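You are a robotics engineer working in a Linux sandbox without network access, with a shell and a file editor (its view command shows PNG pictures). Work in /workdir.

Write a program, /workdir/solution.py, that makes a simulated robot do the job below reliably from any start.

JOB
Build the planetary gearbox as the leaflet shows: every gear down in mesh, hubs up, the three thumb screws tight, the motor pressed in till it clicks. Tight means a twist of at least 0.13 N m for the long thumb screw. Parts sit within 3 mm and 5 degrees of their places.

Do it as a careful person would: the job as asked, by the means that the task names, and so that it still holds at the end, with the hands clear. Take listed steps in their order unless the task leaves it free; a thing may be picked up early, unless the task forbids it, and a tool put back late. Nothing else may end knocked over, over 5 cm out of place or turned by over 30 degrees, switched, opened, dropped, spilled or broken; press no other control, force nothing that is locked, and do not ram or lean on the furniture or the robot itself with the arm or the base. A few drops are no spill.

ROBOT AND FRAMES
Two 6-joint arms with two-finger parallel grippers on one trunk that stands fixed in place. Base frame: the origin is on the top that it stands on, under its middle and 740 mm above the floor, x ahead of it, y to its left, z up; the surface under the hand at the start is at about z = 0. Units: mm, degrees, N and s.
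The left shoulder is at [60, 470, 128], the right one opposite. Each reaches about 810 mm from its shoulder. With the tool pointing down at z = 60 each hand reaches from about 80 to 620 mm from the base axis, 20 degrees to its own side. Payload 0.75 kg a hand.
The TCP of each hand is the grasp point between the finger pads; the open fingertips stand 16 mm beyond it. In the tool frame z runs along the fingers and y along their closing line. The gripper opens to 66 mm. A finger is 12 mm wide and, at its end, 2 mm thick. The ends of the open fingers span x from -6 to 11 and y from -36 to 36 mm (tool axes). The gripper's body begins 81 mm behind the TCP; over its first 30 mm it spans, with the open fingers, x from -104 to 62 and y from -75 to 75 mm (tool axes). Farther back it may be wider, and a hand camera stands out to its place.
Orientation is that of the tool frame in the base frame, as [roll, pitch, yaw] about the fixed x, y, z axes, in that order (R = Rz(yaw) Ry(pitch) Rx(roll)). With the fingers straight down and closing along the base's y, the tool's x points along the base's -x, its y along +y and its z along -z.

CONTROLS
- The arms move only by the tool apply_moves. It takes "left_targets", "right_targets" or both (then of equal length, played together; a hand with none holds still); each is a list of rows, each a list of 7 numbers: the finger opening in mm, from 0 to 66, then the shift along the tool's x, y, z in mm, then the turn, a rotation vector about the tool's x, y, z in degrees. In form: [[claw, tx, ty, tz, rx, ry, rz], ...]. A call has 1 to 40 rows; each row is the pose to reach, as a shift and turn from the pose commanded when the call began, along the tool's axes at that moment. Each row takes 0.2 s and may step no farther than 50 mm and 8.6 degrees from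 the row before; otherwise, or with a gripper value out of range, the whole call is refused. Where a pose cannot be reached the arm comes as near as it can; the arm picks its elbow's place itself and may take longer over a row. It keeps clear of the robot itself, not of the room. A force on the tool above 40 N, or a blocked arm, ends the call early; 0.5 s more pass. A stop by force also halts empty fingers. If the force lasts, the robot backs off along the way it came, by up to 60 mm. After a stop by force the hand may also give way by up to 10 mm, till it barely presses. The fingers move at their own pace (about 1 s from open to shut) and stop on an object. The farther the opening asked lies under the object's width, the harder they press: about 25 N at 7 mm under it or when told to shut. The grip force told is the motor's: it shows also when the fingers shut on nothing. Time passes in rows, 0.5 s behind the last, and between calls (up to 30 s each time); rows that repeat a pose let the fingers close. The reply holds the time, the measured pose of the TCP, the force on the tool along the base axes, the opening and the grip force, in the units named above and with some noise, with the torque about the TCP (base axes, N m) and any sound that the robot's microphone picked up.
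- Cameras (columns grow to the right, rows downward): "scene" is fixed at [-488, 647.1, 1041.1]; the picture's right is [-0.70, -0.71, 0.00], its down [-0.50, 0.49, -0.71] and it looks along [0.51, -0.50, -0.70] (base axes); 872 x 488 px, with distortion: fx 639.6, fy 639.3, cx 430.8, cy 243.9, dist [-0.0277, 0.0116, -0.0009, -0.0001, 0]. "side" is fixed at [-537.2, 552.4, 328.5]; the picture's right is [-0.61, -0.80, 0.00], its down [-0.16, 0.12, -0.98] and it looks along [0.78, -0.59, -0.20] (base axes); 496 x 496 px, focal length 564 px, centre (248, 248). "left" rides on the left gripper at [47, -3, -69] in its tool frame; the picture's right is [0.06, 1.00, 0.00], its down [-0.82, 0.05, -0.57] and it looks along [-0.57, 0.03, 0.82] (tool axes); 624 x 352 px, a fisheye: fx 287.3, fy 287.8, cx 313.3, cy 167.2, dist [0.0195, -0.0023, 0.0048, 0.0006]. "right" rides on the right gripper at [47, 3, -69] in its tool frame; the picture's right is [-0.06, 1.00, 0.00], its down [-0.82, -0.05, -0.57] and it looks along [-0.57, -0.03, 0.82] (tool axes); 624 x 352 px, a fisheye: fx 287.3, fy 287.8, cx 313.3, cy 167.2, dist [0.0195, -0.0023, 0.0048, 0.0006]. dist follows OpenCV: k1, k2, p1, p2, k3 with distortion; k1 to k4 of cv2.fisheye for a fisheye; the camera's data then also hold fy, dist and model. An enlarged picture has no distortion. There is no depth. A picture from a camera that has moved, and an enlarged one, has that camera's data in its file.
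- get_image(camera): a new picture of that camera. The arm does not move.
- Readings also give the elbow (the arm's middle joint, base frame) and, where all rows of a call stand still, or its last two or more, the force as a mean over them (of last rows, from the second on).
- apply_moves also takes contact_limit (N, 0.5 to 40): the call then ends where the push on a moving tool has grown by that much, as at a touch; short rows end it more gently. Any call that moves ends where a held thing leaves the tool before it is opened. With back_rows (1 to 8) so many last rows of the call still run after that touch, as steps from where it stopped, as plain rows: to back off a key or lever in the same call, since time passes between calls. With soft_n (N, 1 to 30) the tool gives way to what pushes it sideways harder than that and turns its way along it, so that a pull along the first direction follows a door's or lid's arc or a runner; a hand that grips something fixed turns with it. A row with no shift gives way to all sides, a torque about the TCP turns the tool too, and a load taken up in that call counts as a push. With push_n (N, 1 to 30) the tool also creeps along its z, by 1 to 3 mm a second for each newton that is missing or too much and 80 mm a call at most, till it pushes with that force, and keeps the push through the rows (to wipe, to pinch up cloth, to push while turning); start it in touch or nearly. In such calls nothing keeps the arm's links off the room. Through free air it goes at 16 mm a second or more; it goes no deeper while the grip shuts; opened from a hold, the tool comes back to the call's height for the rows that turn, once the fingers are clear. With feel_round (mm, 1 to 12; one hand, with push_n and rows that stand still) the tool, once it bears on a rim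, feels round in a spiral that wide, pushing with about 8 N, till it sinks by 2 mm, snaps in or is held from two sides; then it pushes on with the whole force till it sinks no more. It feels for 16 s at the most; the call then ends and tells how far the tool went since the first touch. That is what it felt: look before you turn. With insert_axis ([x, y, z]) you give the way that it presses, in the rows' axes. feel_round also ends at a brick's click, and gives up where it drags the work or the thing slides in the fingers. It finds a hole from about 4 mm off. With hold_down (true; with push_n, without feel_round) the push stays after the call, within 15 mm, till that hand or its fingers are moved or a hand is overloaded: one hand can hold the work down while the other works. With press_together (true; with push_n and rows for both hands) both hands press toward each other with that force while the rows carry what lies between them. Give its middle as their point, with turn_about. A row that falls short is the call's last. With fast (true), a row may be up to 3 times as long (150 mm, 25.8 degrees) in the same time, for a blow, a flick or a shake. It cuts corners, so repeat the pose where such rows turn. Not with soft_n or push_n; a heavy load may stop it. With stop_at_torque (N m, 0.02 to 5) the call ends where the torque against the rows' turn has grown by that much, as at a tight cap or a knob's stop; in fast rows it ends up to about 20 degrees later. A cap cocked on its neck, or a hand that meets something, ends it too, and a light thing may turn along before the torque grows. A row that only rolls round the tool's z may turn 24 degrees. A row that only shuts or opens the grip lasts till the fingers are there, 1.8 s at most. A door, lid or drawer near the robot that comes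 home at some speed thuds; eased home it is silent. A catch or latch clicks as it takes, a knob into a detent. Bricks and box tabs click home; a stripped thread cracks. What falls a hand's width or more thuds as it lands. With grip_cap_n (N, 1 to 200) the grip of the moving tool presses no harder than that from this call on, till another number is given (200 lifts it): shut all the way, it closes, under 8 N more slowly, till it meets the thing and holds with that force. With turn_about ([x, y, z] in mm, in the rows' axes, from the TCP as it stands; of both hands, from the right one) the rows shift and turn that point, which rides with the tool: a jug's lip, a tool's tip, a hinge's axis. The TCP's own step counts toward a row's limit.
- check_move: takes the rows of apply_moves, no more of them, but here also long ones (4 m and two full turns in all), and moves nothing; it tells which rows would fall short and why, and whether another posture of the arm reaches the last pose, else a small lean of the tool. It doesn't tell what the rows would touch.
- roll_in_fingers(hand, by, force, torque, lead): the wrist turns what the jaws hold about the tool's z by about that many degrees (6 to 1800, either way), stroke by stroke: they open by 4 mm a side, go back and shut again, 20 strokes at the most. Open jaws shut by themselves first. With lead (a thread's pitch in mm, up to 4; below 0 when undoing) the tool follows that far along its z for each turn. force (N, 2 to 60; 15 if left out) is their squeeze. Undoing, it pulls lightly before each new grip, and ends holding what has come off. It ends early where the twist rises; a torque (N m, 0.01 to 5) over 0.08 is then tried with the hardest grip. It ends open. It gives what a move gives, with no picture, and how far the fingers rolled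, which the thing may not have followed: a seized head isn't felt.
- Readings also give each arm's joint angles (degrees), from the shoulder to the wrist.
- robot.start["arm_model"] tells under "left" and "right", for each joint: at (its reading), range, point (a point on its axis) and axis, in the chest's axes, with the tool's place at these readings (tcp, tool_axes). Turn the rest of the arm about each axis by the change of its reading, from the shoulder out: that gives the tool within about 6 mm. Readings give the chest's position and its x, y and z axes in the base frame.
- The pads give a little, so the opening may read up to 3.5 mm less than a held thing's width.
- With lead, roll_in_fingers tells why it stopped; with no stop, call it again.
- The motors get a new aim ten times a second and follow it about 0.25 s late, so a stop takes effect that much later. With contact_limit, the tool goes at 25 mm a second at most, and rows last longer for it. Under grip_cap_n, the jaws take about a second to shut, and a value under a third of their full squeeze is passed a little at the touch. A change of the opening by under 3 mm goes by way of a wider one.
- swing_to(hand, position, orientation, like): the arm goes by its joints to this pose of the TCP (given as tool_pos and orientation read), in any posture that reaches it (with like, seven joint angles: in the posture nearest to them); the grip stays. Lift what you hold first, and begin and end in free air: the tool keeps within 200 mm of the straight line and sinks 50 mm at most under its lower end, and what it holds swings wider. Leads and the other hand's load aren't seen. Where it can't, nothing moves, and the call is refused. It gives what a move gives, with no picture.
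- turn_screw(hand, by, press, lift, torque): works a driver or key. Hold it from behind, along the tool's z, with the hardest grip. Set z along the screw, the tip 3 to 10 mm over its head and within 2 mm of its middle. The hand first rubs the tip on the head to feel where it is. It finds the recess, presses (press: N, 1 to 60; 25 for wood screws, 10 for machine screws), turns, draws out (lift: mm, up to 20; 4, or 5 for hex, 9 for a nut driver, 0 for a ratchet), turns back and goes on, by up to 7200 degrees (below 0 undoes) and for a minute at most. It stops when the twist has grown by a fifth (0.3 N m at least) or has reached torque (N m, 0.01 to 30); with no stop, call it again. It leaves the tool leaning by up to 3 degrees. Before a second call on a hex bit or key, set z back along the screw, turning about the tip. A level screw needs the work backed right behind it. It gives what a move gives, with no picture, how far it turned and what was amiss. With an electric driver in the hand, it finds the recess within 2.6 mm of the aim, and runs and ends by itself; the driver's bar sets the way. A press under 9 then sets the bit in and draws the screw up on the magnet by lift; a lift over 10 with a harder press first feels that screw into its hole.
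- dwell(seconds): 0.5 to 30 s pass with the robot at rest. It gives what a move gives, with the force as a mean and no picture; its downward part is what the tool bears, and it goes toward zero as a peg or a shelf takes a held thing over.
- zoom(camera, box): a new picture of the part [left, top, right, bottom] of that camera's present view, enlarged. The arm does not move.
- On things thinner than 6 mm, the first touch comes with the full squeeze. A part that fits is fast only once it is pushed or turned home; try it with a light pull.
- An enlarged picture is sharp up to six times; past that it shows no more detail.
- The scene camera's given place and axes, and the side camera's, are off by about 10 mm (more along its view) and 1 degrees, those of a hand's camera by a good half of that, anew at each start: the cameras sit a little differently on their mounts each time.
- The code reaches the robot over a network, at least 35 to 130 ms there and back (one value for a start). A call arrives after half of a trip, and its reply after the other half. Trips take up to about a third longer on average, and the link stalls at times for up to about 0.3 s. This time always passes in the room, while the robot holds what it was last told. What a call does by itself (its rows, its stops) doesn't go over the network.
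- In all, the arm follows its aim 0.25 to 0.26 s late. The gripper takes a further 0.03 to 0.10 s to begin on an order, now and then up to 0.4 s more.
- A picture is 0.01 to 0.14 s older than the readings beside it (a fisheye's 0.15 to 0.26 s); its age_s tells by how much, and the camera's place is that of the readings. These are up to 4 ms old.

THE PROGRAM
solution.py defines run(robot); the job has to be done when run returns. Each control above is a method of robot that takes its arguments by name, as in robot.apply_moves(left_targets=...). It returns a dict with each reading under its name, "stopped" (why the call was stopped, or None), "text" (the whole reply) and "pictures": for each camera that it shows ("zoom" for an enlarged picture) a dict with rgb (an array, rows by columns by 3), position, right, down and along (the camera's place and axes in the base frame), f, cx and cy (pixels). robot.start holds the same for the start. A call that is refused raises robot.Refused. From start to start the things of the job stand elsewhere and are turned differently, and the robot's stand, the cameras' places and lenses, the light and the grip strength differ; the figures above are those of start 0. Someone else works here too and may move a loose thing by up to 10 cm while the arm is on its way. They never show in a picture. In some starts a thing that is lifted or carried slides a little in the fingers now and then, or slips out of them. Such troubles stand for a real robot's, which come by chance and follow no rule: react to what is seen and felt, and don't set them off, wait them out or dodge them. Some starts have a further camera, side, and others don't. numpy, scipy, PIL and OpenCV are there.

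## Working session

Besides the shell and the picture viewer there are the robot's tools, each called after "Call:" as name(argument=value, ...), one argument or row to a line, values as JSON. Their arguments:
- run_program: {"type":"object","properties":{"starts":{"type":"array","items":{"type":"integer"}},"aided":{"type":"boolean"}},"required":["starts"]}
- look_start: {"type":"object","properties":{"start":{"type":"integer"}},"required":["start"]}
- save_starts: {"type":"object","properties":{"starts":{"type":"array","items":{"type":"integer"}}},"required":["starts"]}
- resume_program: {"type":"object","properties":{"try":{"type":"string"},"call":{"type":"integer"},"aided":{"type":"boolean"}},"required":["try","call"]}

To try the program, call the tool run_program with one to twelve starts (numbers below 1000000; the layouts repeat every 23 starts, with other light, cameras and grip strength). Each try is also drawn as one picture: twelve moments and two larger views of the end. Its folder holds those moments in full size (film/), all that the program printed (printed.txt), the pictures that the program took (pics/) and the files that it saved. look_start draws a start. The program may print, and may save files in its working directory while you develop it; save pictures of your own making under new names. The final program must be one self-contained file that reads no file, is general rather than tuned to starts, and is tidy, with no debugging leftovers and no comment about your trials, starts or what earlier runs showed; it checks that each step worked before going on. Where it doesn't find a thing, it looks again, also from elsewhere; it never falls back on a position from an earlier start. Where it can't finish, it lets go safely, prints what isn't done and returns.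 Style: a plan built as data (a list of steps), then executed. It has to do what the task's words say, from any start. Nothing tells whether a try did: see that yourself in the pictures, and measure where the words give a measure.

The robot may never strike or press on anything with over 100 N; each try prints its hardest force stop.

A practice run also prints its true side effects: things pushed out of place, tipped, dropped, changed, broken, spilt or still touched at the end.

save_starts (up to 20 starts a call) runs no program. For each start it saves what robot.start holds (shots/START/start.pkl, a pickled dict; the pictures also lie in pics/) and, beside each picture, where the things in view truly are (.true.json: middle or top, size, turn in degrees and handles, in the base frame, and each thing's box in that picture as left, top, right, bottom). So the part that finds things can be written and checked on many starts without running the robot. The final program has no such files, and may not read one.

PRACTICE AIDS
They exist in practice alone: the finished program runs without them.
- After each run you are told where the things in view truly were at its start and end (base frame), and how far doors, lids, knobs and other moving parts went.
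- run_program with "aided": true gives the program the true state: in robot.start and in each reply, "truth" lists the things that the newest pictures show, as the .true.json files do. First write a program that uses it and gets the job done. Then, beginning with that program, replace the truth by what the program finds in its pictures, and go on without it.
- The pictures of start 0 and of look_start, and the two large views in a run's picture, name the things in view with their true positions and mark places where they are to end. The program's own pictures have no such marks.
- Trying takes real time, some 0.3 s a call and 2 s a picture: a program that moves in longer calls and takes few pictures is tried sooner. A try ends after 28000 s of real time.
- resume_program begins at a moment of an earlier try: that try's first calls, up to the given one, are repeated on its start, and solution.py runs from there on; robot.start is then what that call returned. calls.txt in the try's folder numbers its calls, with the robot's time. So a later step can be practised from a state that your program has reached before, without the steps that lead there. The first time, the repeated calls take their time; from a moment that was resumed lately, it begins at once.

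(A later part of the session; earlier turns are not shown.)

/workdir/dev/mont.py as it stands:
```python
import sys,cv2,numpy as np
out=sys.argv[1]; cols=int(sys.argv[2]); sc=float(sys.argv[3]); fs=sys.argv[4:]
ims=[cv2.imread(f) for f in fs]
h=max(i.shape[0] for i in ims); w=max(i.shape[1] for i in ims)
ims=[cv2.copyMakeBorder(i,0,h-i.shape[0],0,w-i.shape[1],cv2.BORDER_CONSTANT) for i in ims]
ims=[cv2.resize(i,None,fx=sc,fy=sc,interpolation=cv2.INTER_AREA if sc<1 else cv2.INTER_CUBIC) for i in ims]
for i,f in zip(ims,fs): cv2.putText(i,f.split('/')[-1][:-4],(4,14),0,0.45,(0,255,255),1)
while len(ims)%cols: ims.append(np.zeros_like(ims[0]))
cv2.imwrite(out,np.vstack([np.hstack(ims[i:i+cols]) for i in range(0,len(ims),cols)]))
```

```bash
cd /workdir; d=$(ls -d runs/* | tail -1); cat $d/printed.txt; ls $d/pics
```

```text
start 0.0 [352.4 224.3 223.5] [179.4, -0.4, 179.9] F [-0.5, 0.5, -0.3] T [0.01, -0.02, -0.01] q [40.2, 4.8, 0.0, 84.9, -0.2, 91.0, 40.0] 66.0 None
1 1.8 [201.8 248.7 220.6] [179.7, 0.1, -180.0] F [1.4, -3.3, 1.4] T [-0.08, 0.02, -0.01] q [57.5, -18.0, 0.0, 110.2, -0.2, 88.1, 57.4] 66.0 None
t: 1.8
left_tool_pos: [201.8, 248.7, 220.6]
left_orientation: [179.7, 0.1, -180.0]
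left_contact_force: [1.4, -3.3, 1.4]
left_torque: [-0.08, 0.02, -0.01]
left_width: 66.0
left_grip_force: 0.0
left_joint angles: [57.5, -18.0, 0.0, 110.2, -0.2, 88.1, 57.4]
left_elbow: [41.0, 501.2, 432.0]
right_tool_pos: [395.3, -469.7, 218.3]
right_orientation: [-179.9, -0.9, -179.9]
right_contact_force: [-2.5, -0.7, -1.6]
right_torque: [-0.03, -0.14, 0.0]
right_width: 66.0
right_grip_force: 0.1
right_joint angles: [0.1, -3.9, 0.0, 96.5, -0.1, 88.4, 0.0]
right_elbow: [98.9, -469.9, 431.1]
left joints allow a turn about the tool's z of: [230.0, -110.0]
chest position: [-0.0, 0.0, 127.9]
chest axes: [[1.0, 0.0, 0.0], [0.0, 1.0, 0.0], [0.0, 0.0, 1.0]] [] 1.3258349895477295
2 4.2 [188.9   2.9 129.4] [179.9, 0.4, -180.0] F [-2.2, 6.8, -1.5] T [-0.14, 0.0, -0.01] q [74.7, 26.5, 0.0, 71.3, -0.4, 82.1, 74.7] 66.0 None
3.0315897464752197
3 5.0 [189.   -0.7 130.8] [-179.9, 0.0, 179.9] F [-2.9, 5.9, -2.5] T [-0.12, -0.08, 0.0] q [74.7, 27.2, 0.0, 69.9, 0.1, 82.8, 74.5] 66.0 None
4 5.9 [190.4  -0.5 130.1] [-180.0, 0.0, 180.0] F [-1.4, 5.8, -0.9] T [0.0, -0.05, 0.01] q [74.5, 27.3, 0.0, 69.9, 0.1, 82.8, 74.4] 66.0 None
dwell 8.5 [190.5  -0.8 130.2] [-180.0, 0.0, 180.0] F [-2.1, 5.5, -1.0] T [-0.02, -0.06, -0.02] q [74.5, 27.3, 0.0, 69.8, 0.1, 82.8, 74.4] 66.0 None
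t: 8.5
left_tool_pos: [190.5, -0.8, 130.2]
left_orientation: [-180.0, 0.0, 180.0]
left_contact_force: [-2.1, 5.5, -1.0]
left_mean force: [-1.72, 5.59, -0.77]
left_torque: [-0.02, -0.06, -0.02]
left_width: 66.0
left_grip_force: 0.1
left_joint angles: [74.5, 27.3, 0.0, 69.8, 0.1, 82.8, 74.4]
left_elbow: [110.9, 286.0, 366.9]
right_tool_pos: [395.5, -469.7, 218.6]
right_orientation: [-179.9, -0.9, -179.9]
right_contact_force: [-2.1, -0.4, -1.3]
right_mean force: [-1.85, -0.1, -0.76]
right_torque: [-0.04, -0.09, 0.03]
right_width: 66.0
right_grip_force: 0.1
right_joint angles: [0.1, -3.9, 0.0, 96.4, -0.1, 88.4, 0.0]
right_elbow: [98.9, -469.9, 431.1]
chest position: [-0.0, 0.0, 127.9]
chest axes: [[1.0, 0.0, 0.0], [0.0, 1.0, 0.0], [0.0, 0.0, 1.0]]
ax0 1 9.3 [190.9  -0.7 130.2] [-179.9, 0.0, 179.9] F [-1.5, 2.8, -1.1] T [-0.03, -0.1, -0.02] q [74.4, 27.3, 0.0, 69.8, 0.1, 82.8, 74.3] 66.0 None
ax0 1 10.1 [192.1  -0.3 130.2] [-179.9, 0.0, 180.0] F [-1.5, 7.9, -1.7] T [-0.14, -0.05, 0.02] q [74.3, 27.4, 0.0, 69.7, 0.1, 82.9, 74.2] 66.0 None
ax0 1 10.9 [193.   -0.5 130.2] [-179.9, 0.0, 180.0] F [-1.5, 7.3, -1.8] T [-0.13, -0.05, -0.03] q [74.2, 27.4, 0.0, 69.6, 0.1, 82.9, 74.1] 66.0 None
ax0 1 11.7 [193.9  -0.7 129.9] [-179.9, -0.1, 180.0] F [-1.5, 6.9, -2.2] T [-0.11, -0.12, -0.01] q [74.1, 27.5, 0.0, 69.5, 0.1, 82.9, 74.0] 66.0 None
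ax0 1 12.6 [195.   -0.8 129.9] [-179.9, -0.1, 180.0] F [-2.5, 7.2, -1.7] T [-0.12, -0.1, 0.0] q [74.0, 27.6, 0.0, 69.4, 0.1, 83.0, 73.9] 66.0 None
ax0 1 13.4 [195.4  -0.7 129.9] [-179.9, -0.1, 179.9] F [-0.8, 5.4, 0.3] T [-0.09, -0.05, -0.01] q [73.9, 27.6, 0.0, 69.4, 0.1, 83.0, 73.8] 66.0 None
ax0 -1 14.2 [195.4  -0.8 129.9] [-179.9, -0.1, 179.9] F [-1.5, 4.0, -1.1] T [-0.06, -0.05, -0.03] q [73.9, 27.6, 0.0, 69.4, 0.1, 83.0, 73.8] 66.0 None
ax0 -1 15.0 [195.5  -0.8 129.9] [-179.9, -0.1, 179.9] F [-0.6, 3.9, 0.4] T [-0.03, -0.03, -0.01] q [73.9, 27.6, 0.0, 69.4, 0.1, 83.0, 73.8] 66.0 None
ax0 -1 15.8 [195.5  -0.8 129.8] [-179.9, -0.1, 179.9] F [0.2, 1.7, 0.2] T [0.02, -0.02, 0.0] q [73.9, 27.6, 0.0, 69.4, 0.1, 83.0, 73.8] 66.0 None
ax0 -1 16.6 [194.9  -0.9 129.7] [-179.9, -0.1, 180.0] F [0.0, -0.7, 1.4] T [0.08, 0.0, -0.01] q [74.0, 27.6, 0.0, 69.4, 0.1, 83.0, 73.9] 66.0 None
ax0 -1 17.4 [194.  -1. 130.] [-179.9, -0.1, 180.0] F [0.3, 0.0, 1.4] T [0.07, -0.05, 0.01] q [74.1, 27.6, 0.0, 69.4, 0.1, 83.0, 74.0] 66.0 None
ax0 -1 18.3 [193.1  -1.3 129.8] [-180.0, -0.1, 180.0] F [0.0, -0.9, 0.7] T [0.09, 0.0, 0.02] q [74.2, 27.6, 0.0, 69.4, 0.1, 83.0, 74.1] 66.0 None
ax1 1 19.1 [192.9  -1.2 129.6] [-180.0, -0.1, 180.0] F [0.7, -3.1, 1.3] T [0.13, -0.02, -0.07] q [74.2, 27.6, 0.0, 69.5, 0.1, 82.9, 74.1] 66.0 None
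ax1 1 19.9 [192.5   0.7 126.4] [179.6, -0.2, 180.0] F [1.5, -6.1, 1.1] T [0.15, 0.08, 0.01] q [74.2, 27.6, 0.0, 70.0, 0.1, 82.8, 74.1] 66.0 None
ax1 1 20.8 [192.3   0.8 126.3] [179.6, -0.2, 180.0] F [1.1, -5.0, 1.6] T [0.09, 0.09, -0.01] q [74.2, 27.6, 0.0, 70.1, 0.1, 82.8, 74.1] 66.0 None
ax1 1 21.6 [192.    2.  124.6] [179.3, -0.3, 180.0] F [1.9, -5.7, 1.2] T [0.15, 0.07, 0.0] q [74.2, 27.6, 0.0, 70.5, 0.1, 82.7, 74.1] 66.0 None
ax1 1 22.4 [191.4   3.8 121.8] [179.0, -0.4, 180.0] F [2.3, -7.7, 1.9] T [0.11, 0.06, 0.03] q [74.2, 27.6, 0.0, 71.1, 0.1, 82.4, 74.1] 66.0 None
ax1 1 23.2 [191.4   4.1 120.4] [179.0, -0.4, 180.0] F [1.9, -8.4, 1.2] T [0.09, 0.05, 0.02] q [74.2, 27.6, 0.0, 71.3, 0.1, 82.2, 74.1] 66.0 None
ax1 -1 24.0 [191.4   4.1 120.5] [179.0, -0.4, 180.0] F [0.6, -5.9, -0.3] T [0.06, 0.05, 0.03] q [74.2, 27.5, 0.0, 71.3, 0.1, 82.2, 74.1] 66.0 None
ax1 -1 24.8 [191.4   4.1 120.7] [179.0, -0.4, 180.0] F [0.7, -2.8, -1.3] T [0.01, 0.03, -0.02] q [74.2, 27.5, 0.0, 71.3, 0.1, 82.2, 74.1] 66.0 None
ax1 -1 25.6 [191.5   3.6 121.8] [179.1, -0.3, 180.0] F [-0.7, 2.9, -1.6] T [-0.16, -0.03, 0.01] q [74.2, 27.5, 0.0, 71.2, 0.1, 82.3, 74.1] 66.0 None
ax1 -1 26.4 [191.8   2.9 122.9] [179.3, -0.3, -180.0] F [-1.2, 2.6, -2.8] T [-0.13, 0.0, 0.03] q [74.2, 27.5, 0.0, 71.0, 0.1, 82.3, 74.1] 66.0 None
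ax1 -1 27.3 [192.1   1.9 124.7] [179.5, -0.2, -180.0] F [-1.1, 3.4, -2.3] T [-0.14, -0.02, -0.01] q [74.2, 27.5, 0.0, 70.6, 0.1, 82.5, 74.1] 66.0 None
ax1 -1 28.1 [191.3   0.7 126.9] [179.7, -0.2, -180.0] F [-1.1, 6.5, -2.3] T [-0.15, 0.01, -0.06] q [74.3, 27.5, 0.0, 70.2, 0.1, 82.7, 74.2] 66.0 None
ax2 1 28.9 [191.6  -0.  129. ] [179.8, -0.1, -180.0] F [-0.9, 5.6, -2.3] T [-0.13, -0.05, 0.0] q [74.3, 27.5, 0.0, 69.8, 0.1, 83.0, 74.2] 66.0 None
ax2 1 29.7 [191.5   0.2 129.1] [179.7, -0.1, -180.0] F [-1.6, 5.5, -3.1] T [-0.17, -0.02, 0.01] q [74.3, 27.5, 0.0, 69.7, 0.1, 83.1, 74.2] 66.0 None
ax2 1 30.5 [191.5   0.4 129.2] [179.6, -0.2, 180.0] F [-0.7, 5.3, -2.5] T [-0.15, 0.0, 0.02] q [74.3, 27.5, 0.0, 69.7, 0.1, 83.2, 74.2] 66.0 None
ax2 1 31.4 [191.8  -0.1 130.8] [179.7, -0.2, -180.0] F [-1.7, 4.6, -2.0] T [-0.13, -0.01, -0.02] q [74.3, 27.5, 0.0, 69.4, 0.1, 83.5, 74.2] 66.0 None
ax2 1 32.2 [191.7   0.1 130.9] [179.7, -0.2, -180.0] F [-1.2, 5.5, -2.0] T [-0.13, -0.02, -0.01] q [74.3, 27.5, 0.0, 69.3, 0.1, 83.5, 74.2] 66.0 None
ax2 1 33.0 [191.5   0.3 131.6] [179.6, -0.2, -180.0] F [-1.4, 3.6, -1.6] T [-0.13, -0.01, -0.01] q [74.3, 27.5, 0.0, 69.2, 0.1, 83.7, 74.2] 66.0 None
ax2 -1 33.8 [191.5  -0.6 132.7] [179.8, -0.1, -180.0] F [-0.9, 4.4, -0.3] T [-0.1, -0.01, -0.02] q [74.3, 27.5, 0.0, 69.0, 0.1, 83.8, 74.2] 66.0 None
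ax2 -1 34.6 [191.5  -0.7 132.7] [179.8, -0.1, -180.0] F [-0.5, 1.6, 0.6] T [0.12, 0.04, -0.03] q [74.3, 27.5, 0.0, 69.0, 0.1, 83.8, 74.2] 66.0 None
ax2 -1 35.5 [191.5  -0.7 132.7] [179.8, -0.1, -180.0] F [-0.3, 1.4, 1.0] T [0.13, 0.07, -0.02] q [74.3, 27.5, 0.0, 69.0, 0.1, 83.8, 74.2] 66.0 None
ax2 -1 36.3 [191.8  -1.2 132.7] [179.9, -0.1, -180.0] F [0.9, 0.5, 0.5] T [0.13, 0.02, -0.02] q [74.3, 27.5, 0.0, 69.0, 0.1, 83.6, 74.3] 66.0 None
ax2 -1 37.1 [192.   -1.9 132.6] [-179.9, 0.0, 180.0] F [-0.4, -2.9, 1.8] T [0.12, 0.08, -0.02] q [74.3, 27.5, 0.0, 69.0, 0.1, 83.4, 74.3] 66.0 None
ax2 -1 37.9 [192.   -1.8 131.5] [-179.9, 0.0, 180.0] F [0.0, -3.2, 1.2] T [0.13, 0.08, -0.01] q [74.3, 27.5, 0.0, 69.2, 0.1, 83.1, 74.3] 66.0 None
30.783645391464233
taken dict_keys(['stopped', 'text', 'taken', 'pictures'])
32.395347118377686
1.59 times; it has an f, cx and cy of its own {'position': array([145.3,  -4.5, 199.9]), 'right': array([-0.06,  1.  , -0.  ]), 'down': array([0.82, 0.05, 0.57]), 'along': array([ 0.57,  0.03, -0.82]), 'f': 456.9, 'cx': 315.0, 'cy': 471.3, 'age_s': 0.185, 'rgb': (624, 624, 3)}
33.86621975898743
0.51 times; it has an f, cx and cy of its own {'position': array([145.3,  -4.5, 199.9]), 'right': array([-0.06,  1.  , -0.  ]), 'down': array([0.82, 0.05, 0.57]), 'along': array([ 0.57,  0.03, -0.82]), 'f': 145.5, 'cx': 311.8, 'cy': 311.8, 'age_s': 0.171, 'rgb': (624, 624, 3)}
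35.100165128707886
1.48 times; it has an f, cx and cy of its own {'position': array([145.3,  -4.5, 199.9]), 'right': array([-0.06,  1.  , -0.  ]), 'down': array([0.82, 0.05, 0.57]), 'along': array([ 0.57,  0.03, -0.82]), 'f': 425.8, 'cx': -134.9, 'cy': 584.8, 'age_s': 0.178, 'rgb': (624, 624, 3)}
36.30406093597412
{'stopped': None, 'text': 'left hand would fall short: row 1 (row 1: joint 5 at its end (1 is at the shoulder); short by 442.0 mm and 0.0 degrees; no clear posture reaches the last pose from here)', 'left hand would fall short': 'row 1 (row 1: joint 5 at its end (1 is at the shoulder); short by 442.0 mm and 0.0 degrees; no clear posture reaches the last pose from here)', 'pictures': {}}
000_left.json
000_left.png
000_right.json
000_right.png
000_scene.json
000_scene.png
000_side.json
000_side.png
048_left.json
048_left.png
050_zoom.json
050_zoom.png
051_zoom.json
051_zoom.png
052_zoom.json
052_zoom.png
```

```bash
cd /workdir/runs/004_start0/pics; python3 ../../../dev/mont.py ../../../view/m1.png 2 1 048_left.png 050_zoom.png 051_zoom.png 052_zoom.png; cat 048_left.json; cat 050_zoom.json
```

```text
{"position": [145.3, -4.5, 200.0], "right": [-0.0582, 0.9983, -0.0016], "down": [0.817, 0.0485, 0.5746], "along": [0.5737, 0.0322, -0.8184], "f": 287.3, "cx": 313.3, "cy": 167.2, "fy": 287.8, "dist": [0.0195, -0.0023, 0.0048, 0.0006], "model": "fisheye", "age_s": 0.189}{"position": [145.3, -4.5, 199.9], "right": [-0.0582, 0.9983, -0.0015], "down": [0.817, 0.0485, 0.5746], "along": [0.5737, 0.0323, -0.8184], "f": 456.9, "cx": 315.0, "cy": 471.3, "age_s": 0.185}
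```

View /workdir/view/m1.png

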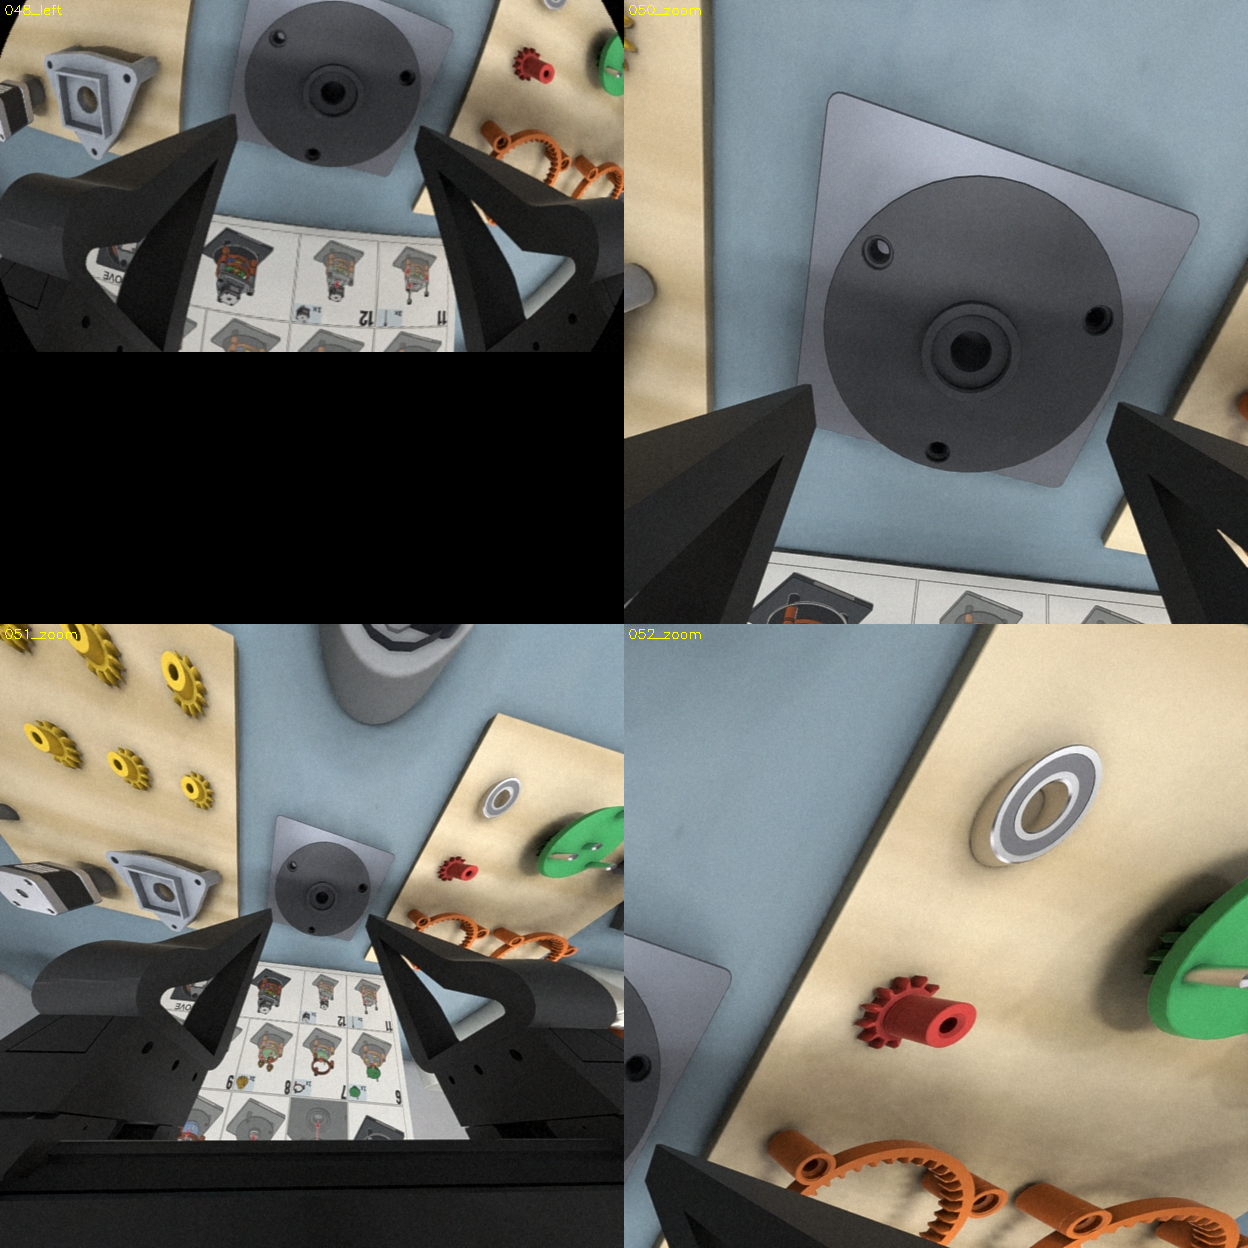

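```bash
cd /workdir; cat > dev/base1.py <<'E'
import time, math, pickle
import numpy as np, cv2
from scipy.spatial.transform import Rotation as Rot
np.set_printoptions(precision=2, suppress=True, linewidth=200)
def rot(e): return Rot.from_euler('xyz', e, degrees=True).as_matrix()
def down(yaw=0, lean=0): return rot([0,0,yaw]) @ rot([0,lean,0]) @ rot([180,0,180])
def expm(v): return cv2.Rodrigues(np.asarray(v,float))[0]
def logm(R): return Rot.from_matrix(R).as_rotvec()
def pose(R,p):
    T=np.eye(4); T[:3,:3]=R; T[:3,3]=p; return T
inv=np.linalg.inv
J6=[0,1,3,4,5,6]
class Kin:
    def __init__(s,start,side):
        m=start['arm_model'][side]
        s.at=np.radians(m['at'])[J6]; s.pt=np.array(m['point'])[J6]+start['chest position']; ax=np.array(m['axis'])[J6]
        s.ax=ax/np.linalg.norm(ax,axis=1)[:,None]
        s.T0=pose(Rot.from_matrix(np.array(m['tool_axes']).T).as_matrix(),np.array(m['tcp'])+start['chest position'])
        s.lim=np.radians(m['range'])[J6]
    def fk(s,q,jac=False):
        T=np.eye(4); A=[];P=[]
        for a,p,d in zip(s.ax,s.pt,q-s.at):
            A.append(T[:3,:3]@a); P.append(T[:3,:3]@p+T[:3,3])
            R=expm(a*d); T=T@pose(R,p-R@p)
        T=T@s.T0
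        if not jac: return T
        A=np.array(A);P=np.array(P)
        return T,np.vstack([np.cross(A,T[:3,3]-P).T,A.T])
    def ik(s,T,q):
        q=q.copy()
        for _ in range(40):
            C,J=s.fk(q,True)
            e=np.r_[T[:3,3]-C[:3,3],logm(T[:3,:3]@C[:3,:3].T)]
            d=np.linalg.solve(J,e); n=np.abs(d).max()
            q+=d*min(1,0.3/max(n,1e-12))
            if n<1e-7: break
        return q
class Arm:
    def __init__(s, robot, side):
        s.r=robot; s.side=side; s.last=robot.start; s.w=66.; s.k=Kin(robot.start,side); s.log=[]
        s.C=pose(down(),s.p)
    @property
    def p(s): return np.array(s.last[s.side+'_tool_pos'])
    @property
    def R(s): return rot(s.last[s.side+'_orientation'])
    @property
    def T(s): return pose(s.R,s.p)
    @property
    def qr(s): return np.radians(s.last[s.side+'_joint angles'])[J6]
    @property
    def q(s): return s.k.ik(s.T,s.qr)
    def send(s,Ts,**k):
        rows=[]
        for T in Ts:
            D=inv(s.C)@T; rows.append([float(v) for v in [s.w,*D[:3,3],*np.degrees(logm(D[:3,:3]))]])
        s.last=s.r.apply_moves(**{s.side+'_targets':rows}, **k); s.C=Ts[-1]; s.rec(); return s.last
    def rec(s,tag=''):
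        s.log.append(dict(tag=tag,C=s.C.copy(),**{k:v for k,v in s.last.items() if k not in('pictures','text')}))
    def go(s,p,R,step=40,hold=0,**k):
        d=np.array(p)-s.C[:3,3]; rv=logm(R@s.C[:3,:3].T)
        n=max(1,int(math.ceil(max(np.linalg.norm(d)/step,np.degrees(np.linalg.norm(rv))/8))))
        Ts=[pose(expm(rv*i/n)@s.C[:3,:3],s.C[:3,3]+d*i/n) for i in range(1,n+1)]
        return s.send(Ts+[Ts[-1]]*hold,**k)
    def swing(s,p,R):
        s.last=s.r.swing_to(hand=s.side,position=[float(v) for v in p],orientation=[float(v) for v in Rot.from_matrix(R).as_euler('xyz',degrees=True)]); s.C=pose(R,p); s.rec('swing')
    def tau(s):
        J=s.k.fk(s.q,True)[1]; l=s.last
        return J.T@np.r_[np.array(l[s.side+'_contact_force'])/1000,l[s.side+'_torque']]
    def show(s,tag=''):
        l=s.last; qc=s.k.ik(s.C,s.qr)
        print(tag,l['t'],s.p,'qc',np.degrees(qc),'c-q',np.degrees(qc-s.q),'tau',s.tau(),l['stopped'])
    def shot(s,name,box):
        r=s.r.zoom(camera=s.side,box=box); p=dict(r['pictures']['zoom']); p['T']=s.T; p['q']=s.qr; p['C']=s.C; p['width']=s.last[s.side+'_width']
        pickle.dump(p,open(name+'.pkl','wb')); return p
E
cat dev/base1.py > solution.py; cat >> solution.py <<'E'
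def run(robot):
    print('T0',time.strftime('%X'))
    for side in ('left','right'):
        a=Arm(robot,side); sg=1 if side=='left' else -1
        a.show(side+' start')
        a.go([180,250*sg,240],down()); a.show('1')
        a.go([170,0,130],down()); a.show('2')
        q0=a.k.ik(a.C,a.qr)
        for v in [2,1.7,1.4,1.1,.8,.5,.2,-.1,-.4,-.7,-1,-1.3,-1.6,-2,-1.7,-1.4,-1.1,-.8,-.5,-.2,.1,.4,.7,1,1.3,1.6,2]:
            a.send([a.k.fk(q0+np.radians(v)*np.array([.5,1,-1,1,1,1]))]); a.show('%5.1f'%v)
        a.swing([170,20*sg,180],down()); a.show('swing'); print(a.last['text'][:300])
        a.go([180,300*sg,240],down()); a.show('1')
        pickle.dump(a.log,open(side+'_log.pkl','wb'))
    print('T1',time.strftime('%X'))
E
python3 -c "
import pickle
for s in range(23):
    d=pickle.load(open(f'shots/{s}/start.pkl','rb')); print(s,d['left_orientation'],d['right_orientation'],d['right_tool_pos'],d['right_contact_force'],[ (round(d['pictures'][c]['f']),d['pictures'][c]['rgb'].shape[:2]) for c in ('left','right','scene')])"
```

```text
0 [179.4, -0.4, 179.9] [-179.9, -0.8, -179.9] [395.4, -469.7, 218.2] [-0.8, -1.0, 0.4] [(287, (352, 624)), (287, (352, 624)), (640, (488, 872))]
1 [179.5, -0.6, 179.9] [-179.2, -0.5, -179.8] [349.8, -50.1, 221.2] [0.3, 0.2, -0.2] [(287, (352, 624)), (287, (352, 624)), (560, (488, 872))]
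2 [179.6, -0.5, 179.9] [179.9, -0.8, 180.0] [396.5, -471.1, 263.9] [0.1, 0.6, 0.3] [(287, (352, 624)), (287, (352, 624)), (640, (488, 872))]
3 [179.5, -0.6, -180.0] [-179.8, -0.9, -179.7] [396.7, -469.6, 286.5] [0.0, 0.4, 0.2] [(287, (352, 624)), (287, (352, 624)), (548, (488, 872))]
4 [179.6, -0.8, 179.9] [179.9, -0.8, -179.9] [396.0, -470.5, 252.7] [-0.2, -0.7, 0.2] [(287, (352, 624)), (287, (352, 624)), (523, (488, 872))]
5 [179.4, -0.5, 180.0] [-179.9, -0.8, -180.0] [395.5, -469.2, 203.4] [0.4, 0.5, 0.7] [(287, (352, 624)), (287, (352, 624)), (599, (488, 872))]
6 [179.5, -0.6, 179.9] [-179.3, -0.5, -179.8] [346.1, -68.0, 221.5] [-0.1, -0.2, 0.9] [(287, (352, 624)), (287, (352, 624)), (640, (488, 872))]
7 [179.4, -0.5, 179.9] [-179.9, -0.8, 180.0] [395.5, -469.4, 203.6] [1.0, -0.1, -0.9] [(287, (352, 624)), (287, (352, 624)), (522, (488, 872))]
8 [179.4, -0.6, 179.9] [-179.2, -0.5, -179.8] [351.6, -32.5, 221.4] [0.3, 0.2, 0.6] [(287, (352, 624)), (287, (352, 624)), (591, (488, 872))]
9 [179.5, -0.5, 179.9] [-179.9, -0.8, -180.0] [396.6, -469.5, 285.1] [0.4, -0.4, 0.4] [(287, (352, 624)), (287, (352, 624)), (637, (488, 872))]
10 [179.6, -0.8, 179.9] [-180.0, -0.8, -180.0] [396.3, -470.7, 246.9] [0.4, -0.1, 0.1] [(287, (352, 624)), (287, (352, 624)), (612, (488, 872))]
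11 [179.7, -0.7, 180.0] [179.9, -0.8, 180.0] [397.1, -470.3, 285.5] [-1.2, 0.2, 0.1] [(287, (352, 624)), (287, (352, 624)), (640, (488, 872))]
12 [179.3, -0.6, 179.9] [-179.3, -0.6, -179.7] [345.2, -73.6, 221.5] [1.0, 0.4, -0.3] [(287, (352, 624)), (287, (352, 624)), (580, (488, 872))]
13 [179.5, -0.7, 179.9] [-179.8, -0.8, -179.9] [396.6, -469.6, 275.1] [-1.3, 0.2, -0.7] [(287, (352, 624)), (287, (352, 624)), (495, (488, 872))]
14 [179.6, -0.5, 179.9] [-179.9, -0.8, 180.0] [395.4, -469.7, 218.6] [0.8, -0.7, -0.4] [(287, (352, 624)), (287, (352, 624)), (640, (488, 872))]
15 [179.5, -0.5, 179.9] [180.0, -0.6, 180.0] [395.8, -469.5, 203.8] [0.1, 0.7, -0.4] [(287, (352, 624)), (287, (352, 624)), (640, (488, 872))]
16 [179.6, -0.7, 179.9] [-179.8, -0.8, 180.0] [396.4, -469.4, 262.9] [0.5, -0.5, -0.4] [(287, (352, 624)), (287, (352, 624)), (625, (488, 872))]
17 [179.5, -0.6, 179.9] [-179.8, -0.8, -179.8] [395.3, -469.7, 203.0] [0.2, -0.4, -0.4] [(287, (352, 624)), (287, (352, 624)), (640, (488, 872))]
18 [179.5, -0.6, -180.0] [179.9, -0.8, -180.0] [395.3, -470.4, 203.4] [-0.4, -0.2, -0.2] [(287, (352, 624)), (287, (352, 624)), (640, (488, 872))]
19 [179.5, -0.7, 179.8] [-179.9, -0.8, -180.0] [395.3, -469.5, 217.7] [-0.9, 0.4, 0.0] [(287, (352, 624)), (287, (352, 624)), (555, (488, 872))]
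20 [179.6, -0.7, 180.0] [-179.9, -0.7, 180.0] [396.5, -469.4, 257.9] [-0.4, 0.7, 0.3] [(287, (352, 624)), (287, (352, 624)), (445, (488, 872))]
21 [179.6, -0.6, 180.0] [-179.9, -0.8, 180.0] [395.6, -469.8, 203.8] [-0.5, 0.0, 0.0] [(287, (352, 624)), (287, (352, 624)), (543, (488, 872))]
22 [179.5, -0.6, 180.0] [-179.8, -0.9, -179.8] [395.0, -469.7, 203.1] [-0.2, 0.2, -0.1] [(287, (352, 624)), (287, (352, 624)), (494, (488, 872))]
```

Call:
run_program(
  starts=[0,1,2],
)

```text
start 0: the program ran to its end; ended at 60 s after 62 calls; force stops 0; side effects: none; picture: runs/005_start0/film.png
truly, at the start (base frame, mm): gearbox stand middle [195.0, -3.0, 20.0], turned -95.0 degrees; wide ball bearing middle [75.0, 140.0, 13.0], turned -90.0 degrees; blue planet carrier middle [95.0, 330.0, 33.0], turned -90.0 degrees; green planet carrier middle [95.0, 230.0, 29.0], turned -90.0 degrees; orange ring gear middle [230.0, 308.0, 23.0], turned -90.0 degrees; yellow planet gear middle [123.0, -144.0, 18.0], turned -94.0 degrees; yellow planet gear middle [119.0, -204.0, 18.0], turned -87.0 degrees; yellow planet gear middle [115.0, -264.0, 18.0], turned -80.0 degrees; orange ring gear middle [230.0, 172.0, 23.0], turned -90.0 degrees; yellow planet gear middle [63.0, -140.0, 18.0], turned -94.0 degrees; yellow planet gear middle [59.0, -200.0, 18.0], turned -87.0 degrees; yellow planet gear middle [55.0, -260.0, 18.0], turned -81.0 degrees; red sun gear middle [137.0, 140.0, 24.0], turned -90.0 degrees; grey gearbox lid middle [234.0, -188.0, 32.0], turned -94.0 degrees; long thumb screw middle [180.0, -363.0, 63.0], turned -94.0 degrees; long thumb screw middle [118.0, -359.0, 63.0], turned -94.0 degrees
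truly, at the end (base frame, mm): gearbox stand middle [195.0, -3.0, 20.0], turned -95.0 degrees; wide ball bearing middle [75.0, 140.0, 13.0], turned -90.0 degrees; blue planet carrier middle [95.0, 330.0, 33.0], turned -90.0 degrees; green planet carrier middle [95.0, 230.0, 29.0], turned -90.0 degrees; orange ring gear middle [230.0, 308.0, 23.0], turned -90.0 degrees; yellow planet gear middle [123.0, -144.0, 18.0], turned -94.0 degrees; yellow planet gear middle [119.0, -204.0, 18.0], turned -87.0 degrees; yellow planet gear middle [115.0, -264.0, 18.0], turned -80.0 degrees; orange ring gear middle [230.0, 172.0, 23.0], turned -90.0 degrees; yellow planet gear middle [63.0, -140.0, 18.0], turned -94.0 degrees; yellow planet gear middle [59.0, -200.0, 18.0], turned -87.0 degrees; yellow planet gear middle [55.0, -260.0, 18.0], turned -81.0 degrees; red sun gear middle [137.0, 140.0, 24.0], turned -90.0 degrees; grey gearbox lid middle [234.0, -188.0, 32.0], turned -94.0 degrees; long thumb screw middle [180.0, -363.0, 63.0], turned -94.0 degrees; long thumb screw middle [118.0, -359.0, 63.0], turned -94.0 degrees
9 75.37] c-q [ 0.07 -1.23  0.09  0.45 -0.49  0.17] tau [-0.07  0.27 -0.84 -0.08 -0.82 -0.01] None
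 -1.1 48.4 [180.  -6. 125.] qc [76.27 25.02 72.89 -1.05 80.99 75.67] c-q [ 0.12 -0.91 -0.19  0.5  -0.52  0.01] tau [ 0.25  1.08  1.31  0.09  0.4  -0.01] None
 -0.8 49.2 [177.5  -5.9 125.3] qc [76.42 25.32 72.59 -0.75 81.29 75.97] c-q [ 0.13 -0.64 -0.38  0.43 -0.5   0.24] tau [-0.11  0.79  1.7  -0.06  0.86  0.02] None
 -0.5 50.0 [175.3  -4.9 126.4] qc [76.57 25.62 72.29 -0.45 81.59 76.27] c-q [ 0.09 -0.36 -0.42  0.51 -0.39  0.38] tau [ 0.1   0.55  1.3  -0.03  0.76 -0.03] None
 -0.2 50.9 [173.2  -4.6 127.1] qc [76.72 25.92 71.99 -0.15 81.89 76.57] c-q [ 0.19 -0.09 -0.54  0.31 -0.37  0.21] tau [-0.32  0.55  1.82 -0.19  1.19  0.  ] None
  0.1 51.7 [169.6  -3.1 126.4] qc [76.87 26.22 71.69  0.15 82.19 76.87] c-q [ 0.01 -0.23 -0.26  0.28 -0.6   0.24] tau [0.19 0.89 2.12 0.03 1.24 0.  ] None
  0.4 52.5 [169.   -2.4 125.4] qc [77.02 26.52 71.39  0.45 82.49 77.17] c-q [ 0.17 -0.35 -0.08  0.34 -0.72  0.08] tau [ 0.39  0.74  2.15  0.08  1.3  -0.02] None
  0.7 53.3 [166.7  -1.6 125.4] qc [77.17 26.82 71.09  0.75 82.79 77.47] c-q [ 0.21 -0.1  -0.3   0.22 -0.44  0.23] tau [ 0.3   0.17  1.39  0.06  1.01 -0.01] None
  1.0 54.1 [163.7  -1.6 123.2] qc [77.32 27.12 70.79  1.05 83.09 77.77] c-q [ 0.01 -0.11 -0.53  0.53 -0.41  0.28] tau [-0.31  0.47  1.92 -0.21  1.26 -0.04] None
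  1.3 54.9 [161.8  -0.6 122.6] qc [77.47 27.42 70.49  1.35 83.39 78.07] c-q [ 0.11 -0.09 -0.49  0.34 -0.37  0.11] tau [ 0.25  0.42  1.84  0.02  1.25 -0.02] None
  1.6 55.8 [160.   -0.3 121.6] qc [77.62 27.72 70.19  1.65 83.69 78.37] c-q [ 0.22 -0.1  -0.49  0.2  -0.45  0.43] tau [ 0.07  1.14  2.38 -0.07  1.28  0.02] None
  2.0 56.6 [156.7   1.1 120.1] qc [77.82 28.12 69.79  2.05 84.09 78.77] c-q [ 0.04 -0.12 -0.49  0.53 -0.32  0.06] tau [ 0.19  0.91  2.35 -0.01  1.38 -0.03] None
swing 57.5 [169.6 -18.  165. ] qc [76.25 21.05 70.24  0.05 88.72 76.21] c-q [-0.01 -1.75 -0.16 -0.23  0.31  0.01] tau [-0.09 -0.07 -1.82  0.02 -1.48  0.01] None
t: 57.5
left_tool_pos: [179.0, 300.0, 237.3]
left_orientation: [179.3, -0.3, -179.9]
left_contact_force: [0.0, -1.2, -0.5]
left_torque: [-0.05, 0.01, 0.01]
left_width: 66.0
left_grip_force: 0.1
left_joint angles: [55.1, -28.2, 0.0, 115.1, -0.1, 93.9, 55.2]
left_elbow: [8.9, 543.1, 421.0]
right_tool_
1 59.8 [ 179.2 -297.3  237.3] qc [ 54.77 -28.58 114.77   0.04  93.83  54.73] c-q [-0.53 -0.59 -0.11 -0.08  0.28 -0.63] tau [-0.29 -0.08 -1.13 -0.19 -0.76  0.03] None
T1 09:43:11

start 1: the program ran to its end; ended at 56 s after 62 calls; force stops 0; side effects: none; picture: runs/005_start1/film.png
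truly, at the start (base frame, mm): gearbox stand middle [164.0, 3.0, 20.0], turned -99.0 degrees; wide ball bearing middle [75.0, 140.0, 13.0], turned -90.0 degrees; blue planet carrier middle [95.0, 330.0, 33.0], turned -90.0 degrees; green planet carrier middle [95.0, 230.0, 29.0], turned -90.0 degrees; orange ring gear middle [230.0, 308.0, 23.0], turned -90.0 degrees; yellow planet gear middle [123.0, -132.0, 18.0], turned -90.0 degrees; yellow planet gear middle [123.0, -192.0, 18.0], turned -83.0 degrees; yellow planet gear middle [123.0, -252.0, 18.0], turned -76.0 degrees; orange ring gear middle [230.0, 172.0, 23.0], turned -90.0 degrees; yellow planet gear middle [63.0, -132.0, 18.0], turned -90.0 degrees; yellow planet gear middle [63.0, -192.0, 18.0], turned -83.0 degrees; yellow planet gear middle [63.0, -252.0, 18.0], turned -76.0 degrees; red sun gear middle [137.0, 140.0, 24.0], turned -90.0 degrees; grey gearbox lid middle [237.0, -168.0, 32.0], turned -90.0 degrees; long thumb screw middle [195.0, -348.0, 63.0], turned -90.0 degrees; long thumb screw middle [133.0, -348.0, 63.0], turned -90.0 degrees
truly, at the end (base frame, mm): gearbox stand middle [164.0, 3.0, 20.0], turned -99.0 degrees; wide ball bearing middle [75.0, 140.0, 13.0], turned -90.0 degrees; blue planet carrier middle [95.0, 330.0, 33.0], turned -90.0 degrees; green planet carrier middle [95.0, 230.0, 29.0], turned -90.0 degrees; orange ring gear middle [230.0, 308.0, 23.0], turned -90.0 degrees; yellow planet gear middle [123.0, -132.0, 18.0], turned -90.0 degrees; yellow planet gear middle [123.0, -192.0, 18.0], turned -83.0 degrees; yellow planet gear middle [123.0, -252.0, 18.0], turned -76.0 degrees; orange ring gear middle [230.0, 172.0, 23.0], turned -90.0 degrees; yellow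 planet gear middle [63.0, -132.0, 18.0], turned -90.0 degrees; yellow planet gear middle [63.0, -192.0, 18.0], turned -83.0 degrees; yellow planet gear middle [63.0, -252.0, 18.0], turned -76.0 degrees; red sun gear middle [137.0, 140.0, 24.0], turned -90.0 degrees; grey gearbox lid middle [237.0, -168.0, 32.0], turned -90.0 degrees; long thumb screw middle [195.0, -348.0, 63.0], turned -90.0 degrees; long thumb screw middle [133.0, -348.0, 63.0], turned -90.0 degrees
0.64 75.38] c-q [ 0.01 -0.51  0.25  0.49 -1.16  0.14] tau [0.28 0.89 1.07 0.11 0.28 0.02] None
 -1.1 45.2 [178.2  -6.6 132.3] qc [76.28 25.01 72.96 -1.06 80.94 75.68] c-q [-0.11 -0.14 -0.03  0.59 -1.01  0.29] tau [ 0.27  1.11  1.56  0.05  0.59 -0.04] None
 -0.8 46.0 [175.4  -5.2 134. ] qc [76.43 25.31 72.66 -0.76 81.24 75.98] c-q [-0.14  0.13  0.07  0.45 -0.99 -0.02] tau [0.17 0.45 1.81 0.02 1.16 0.  ] None
 -0.5 46.8 [173.8  -4.8 134.8] qc [76.58 25.61 72.36 -0.46 81.54 76.28] c-q [ 0.02  0.43 -0.08  0.23 -0.87  0.37] tau [ 0.09  0.58  1.92 -0.03  1.18 -0.03] None
 -0.2 47.5 [171.9  -4.1 133.9] qc [76.73 25.91 72.06 -0.16 81.84 76.58] c-q [-0.05  0.48 -0.16  0.48 -0.78 -0.04] tau [-0.14  0.26  1.12 -0.08  0.69  0.01] None
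  0.1 48.3 [169.5  -3.6 133. ] qc [76.88 26.21 71.76  0.14 82.14 76.88] c-q [-0.09  0.27  0.2   0.53 -1.3   0.11] tau [ 0.36  0.29  1.6   0.12  1.06 -0.02] None
  0.4 49.1 [167.7  -3.2 132. ] qc [77.03 26.51 71.46  0.44 82.44 77.18] c-q [ 0.01  0.48 -0.14  0.43 -0.95  0.4 ] tau [-0.14  0.49  1.47 -0.14  0.95 -0.05] None
  0.7 49.9 [165.6  -2.  130.6] qc [77.18 26.81 71.16  0.74 82.74 77.48] c-q [ 0.04  0.45 -0.18  0.35 -0.77  0.23] tau [-0.03  1.06  2.18 -0.02  1.17  0.01] None
  1.0 50.6 [162.9  -1.1 130.4] qc [77.33 27.11 70.86  1.04 83.04 77.78] c-q [-0.13  0.45 -0.03  0.6  -0.92 -0.18] tau [-0.23  0.59  1.87 -0.16  1.13 -0.02] None
  1.3 51.4 [160.5  -0.1 129.1] qc [77.48 27.41 70.56  1.34 83.34 78.08] c-q [ 0.02  0.34  0.07  0.16 -0.98  0.12] tau [-0.12  0.47  1.92 -0.16  1.26 -0.07] None
  1.6 52.2 [159.   -0.  128.6] qc [77.63 27.71 70.26  1.64 83.64 78.38] c-q [-0.01  0.6  -0.27  0.47 -0.7   0.14] tau [-0.08  1.    2.18 -0.1   1.2   0.03] None
  2.0 53.2 [155.2   1.3 126.8] qc [77.83 28.11 69.86  2.04 84.04 78.78] c-q [-0.08  0.31  0.09  0.38 -1.07  0.23] tau [-0.18  0.04  1.06 -0.17  0.79 -0.01] None
swing 54.1 [170.1 -17.6 165.2] qc [76.27 21.03 70.32  0.04 88.66 76.22] c-q [ 0.06 -1.71 -0.18 -0.28  0.49 -0.32] tau [ 0.02 -0.26 -2.02  0.1  -1.66  0.01] None
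t: 54.1
left_tool_pos: [179.8, 299.1, 236.9]
left_orientation: [179.3, -0.2, -180.0]
left_contact_force: [0.4, -1.1, 0.4]
left_torque: [-0.01, 0.0, 0.0]
left_width: 66.0
left_grip_force: 0.0
left_joint angles: [55.2, -28.0, 0.0, 115.0, -0.2, 93.7, 55.1]
left_elbow: [10.0, 543.0, 421.1]
right_tool_po
1 56.2 [ 180.4 -296.5  237.4] qc [ 54.78 -28.6  114.83   0.03  93.79  54.74] c-q [-0.44 -0.9   0.13 -0.02  0.27 -0.34] tau [-0.06 -0.06 -1.09 -0.   -0.82  0.01] None
T1 09:43:04

start 2: the program ran to its end; ended at 55 s after 62 calls; force stops 0; side effects: none; picture: runs/005_start2/film.png
truly, at the start (base frame, mm): gearbox stand middle [227.0, -7.0, 20.0], turned -95.0 degrees; wide ball bearing middle [75.0, 140.0, 13.0], turned -90.0 degrees; blue planet carrier middle [95.0, 330.0, 33.0], turned -90.0 degrees; green planet carrier middle [95.0, 230.0, 29.0], turned -90.0 degrees; orange ring gear middle [230.0, 308.0, 23.0], turned -90.0 degrees; yellow planet gear middle [132.0, -152.0, 18.0], turned -89.0 degrees; yellow planet gear middle [133.0, -211.0, 18.0], turned -83.0 degrees; yellow planet gear middle [134.0, -271.0, 18.0], turned -75.0 degrees; orange ring gear middle [230.0, 172.0, 23.0], turned -90.0 degrees; yellow planet gear middle [71.0, -154.0, 18.0], turned -89.0 degrees; yellow planet gear middle [74.0, -211.0, 18.0], turned -82.0 degrees; yellow planet gear middle [75.0, -271.0, 18.0], turned -76.0 degrees; red sun gear middle [137.0, 140.0, 24.0], turned -90.0 degrees; grey gearbox lid middle [249.0, -184.0, 32.0], turned -90.0 degrees; long thumb screw middle [209.0, -362.0, 63.0], turned -91.0 degrees; long thumb screw middle [147.0, -361.0, 63.0], turned -93.0 degrees
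truly, at the end (base frame, mm): gearbox stand middle [227.0, -7.0, 20.0], turned -95.0 degrees; wide ball bearing middle [75.0, 140.0, 13.0], turned -90.0 degrees; blue planet carrier middle [95.0, 330.0, 33.0], turned -90.0 degrees; green planet carrier middle [95.0, 230.0, 29.0], turned -90.0 degrees; orange ring gear middle [230.0, 308.0, 23.0], turned -90.0 degrees; yellow planet gear middle [132.0, -152.0, 18.0], turned -89.0 degrees; yellow planet gear middle [133.0, -211.0, 18.0], turned -83.0 degrees; yellow planet gear middle [134.0, -271.0, 18.0], turned -75.0 degrees; orange ring gear middle [230.0, 172.0, 23.0], turned -90.0 degrees; yellow planet gear middle [71.0, -154.0, 18.0], turned -89.0 degrees; yellow planet gear middle [74.0, -211.0, 18.0], turned -82.0 degrees; yellow planet gear middle [75.0, -271.0, 18.0], turned -76.0 degrees; red sun gear middle [137.0, 140.0, 24.0], turned -90.0 degrees; grey gearbox lid middle [249.0, -184.0, 32.0], turned -90.0 degrees; long thumb screw middle [209.0, -362.0, 63.0], turned -91.0 degrees; long thumb screw middle [147.0, -361.0, 63.0], turned -93.0 degrees
c-q [-0.   -1.06 -0.04  0.42 -0.46 -0.2 ] tau [ 0.26 -0.11 -0.74  0.02 -0.62 -0.04] None
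 -1.1 43.8 [179.3  -5.5 125.5] qc [76.28 25.   72.95 -1.05 80.96 75.68] c-q [ 0.14 -0.78 -0.29  0.23 -0.31  0.07] tau [-0.29  0.7   0.81 -0.17  0.22 -0.02] None
 -0.8 44.7 [178.1  -5.6 127.3] qc [76.43 25.3  72.65 -0.75 81.26 75.98] c-q [ 0.22 -0.45 -0.29  0.35 -0.49  0.24] tau [-0.2   0.95  1.9  -0.11  0.99 -0.03] None
 -0.5 45.5 [175.   -4.9 129.5] qc [76.58 25.6  72.35 -0.45 81.56 76.28] c-q [ 0.14 -0.22 -0.06  0.28 -0.85  0.28] tau [-0.15  0.57  1.93 -0.09  1.2   0.  ] None
 -0.2 46.2 [171.8  -3.2 129.1] qc [76.73 25.9  72.05 -0.15 81.86 76.58] c-q [ 0.05 -0.12 -0.1   0.16 -0.61 -0.1 ] tau [-0.28  0.67  2.1  -0.14  1.29  0.  ] None
  0.1 47.0 [170.2  -2.5 128.9] qc [76.88 26.2  71.75  0.15 82.16 76.88] c-q [-0.03 -0.11  0.03  0.52 -0.74 -0.04] tau [-0.11  0.18  1.58 -0.09  1.1  -0.01] None
  0.4 47.7 [168.2  -1.9 128.8] qc [77.03 26.5  71.45  0.45 82.46 77.18] c-q [ 0.04  0.16 -0.25  0.41 -0.44  0.24] tau [-0.12  0.09  1.2  -0.12  0.98  0.  ] None
  0.7 48.5 [167.2  -0.9 126.3] qc [77.18 26.8  71.15  0.75 82.76 77.48] c-q [ 0.15 -0.35  0.29  0.46 -0.92 -0.06] tau [-0.5   0.87  2.3  -0.29  1.39 -0.03] None
  1.0 49.2 [165.   -0.5 126.1] qc [77.33 27.1  70.85  1.05 83.06 77.78] c-q [ 0.17 -0.01 -0.12  0.44 -0.52  0.15] tau [ 0.02 -0.11  1.07 -0.1   0.99 -0.02] None
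  1.3 50.0 [162.6  -0.4 123.9] qc [77.48 27.4  70.55  1.35 83.36 78.08] c-q [ 0.14 -0.27  0.04  0.49 -0.9   0.31] tau [ 0.12  0.68  2.16 -0.01  1.37 -0.02] None
  1.6 50.8 [159.9   0.4 123.5] qc [77.63 27.7  70.25  1.65 83.66 78.38] c-q [ 0.13 -0.07 -0.16  0.36 -0.66  0.01] tau [-0.61  0.23  1.42 -0.34  1.07  0.01] None
  2.0 51.5 [157.2   1.6 122.3] qc [77.83 28.1  69.85  2.05 84.06 78.78] c-q [ 0.25 -0.17 -0.    0.13 -0.75  0.31] tau [-0.23  0.16  1.68 -0.2   1.24 -0.01] None
swing 52.4 [169.8 -17.2 164.8] qc [76.26 21.02 70.31  0.05 88.68 76.22] c-q [-0.06 -1.99  0.18 -0.11  0.14 -0.25] tau [ 0.05 -0.17 -1.83  0.13 -1.51  0.03] None
t: 52.4
left_tool_pos: [179.8, 298.3, 238.5]
left_orientation: [179.2, -0.5, -179.9]
left_contact_force: [0.3, -1.2, 0.1]
left_torque: [0.0, -0.05, 0.01]
left_width: 65.9
left_grip_force: 0.1
left_joint angles: [55.1, -27.7, 0.0, 114.5, 0.0, 94.2, 55.2]
left_elbow: [9.9, 541.0, 421.2]
right_tool_pos
1 54.5 [ 177.5 -299.6  239.1] qc [ 54.77 -28.61 114.82   0.04  93.82  54.73] c-q [-0.61 -0.11 -0.1  -0.02 -0.29 -0.61] tau [ 0.33 -0.05 -0.94  0.36 -0.69 -0.02] None
T1 09:43:08
```

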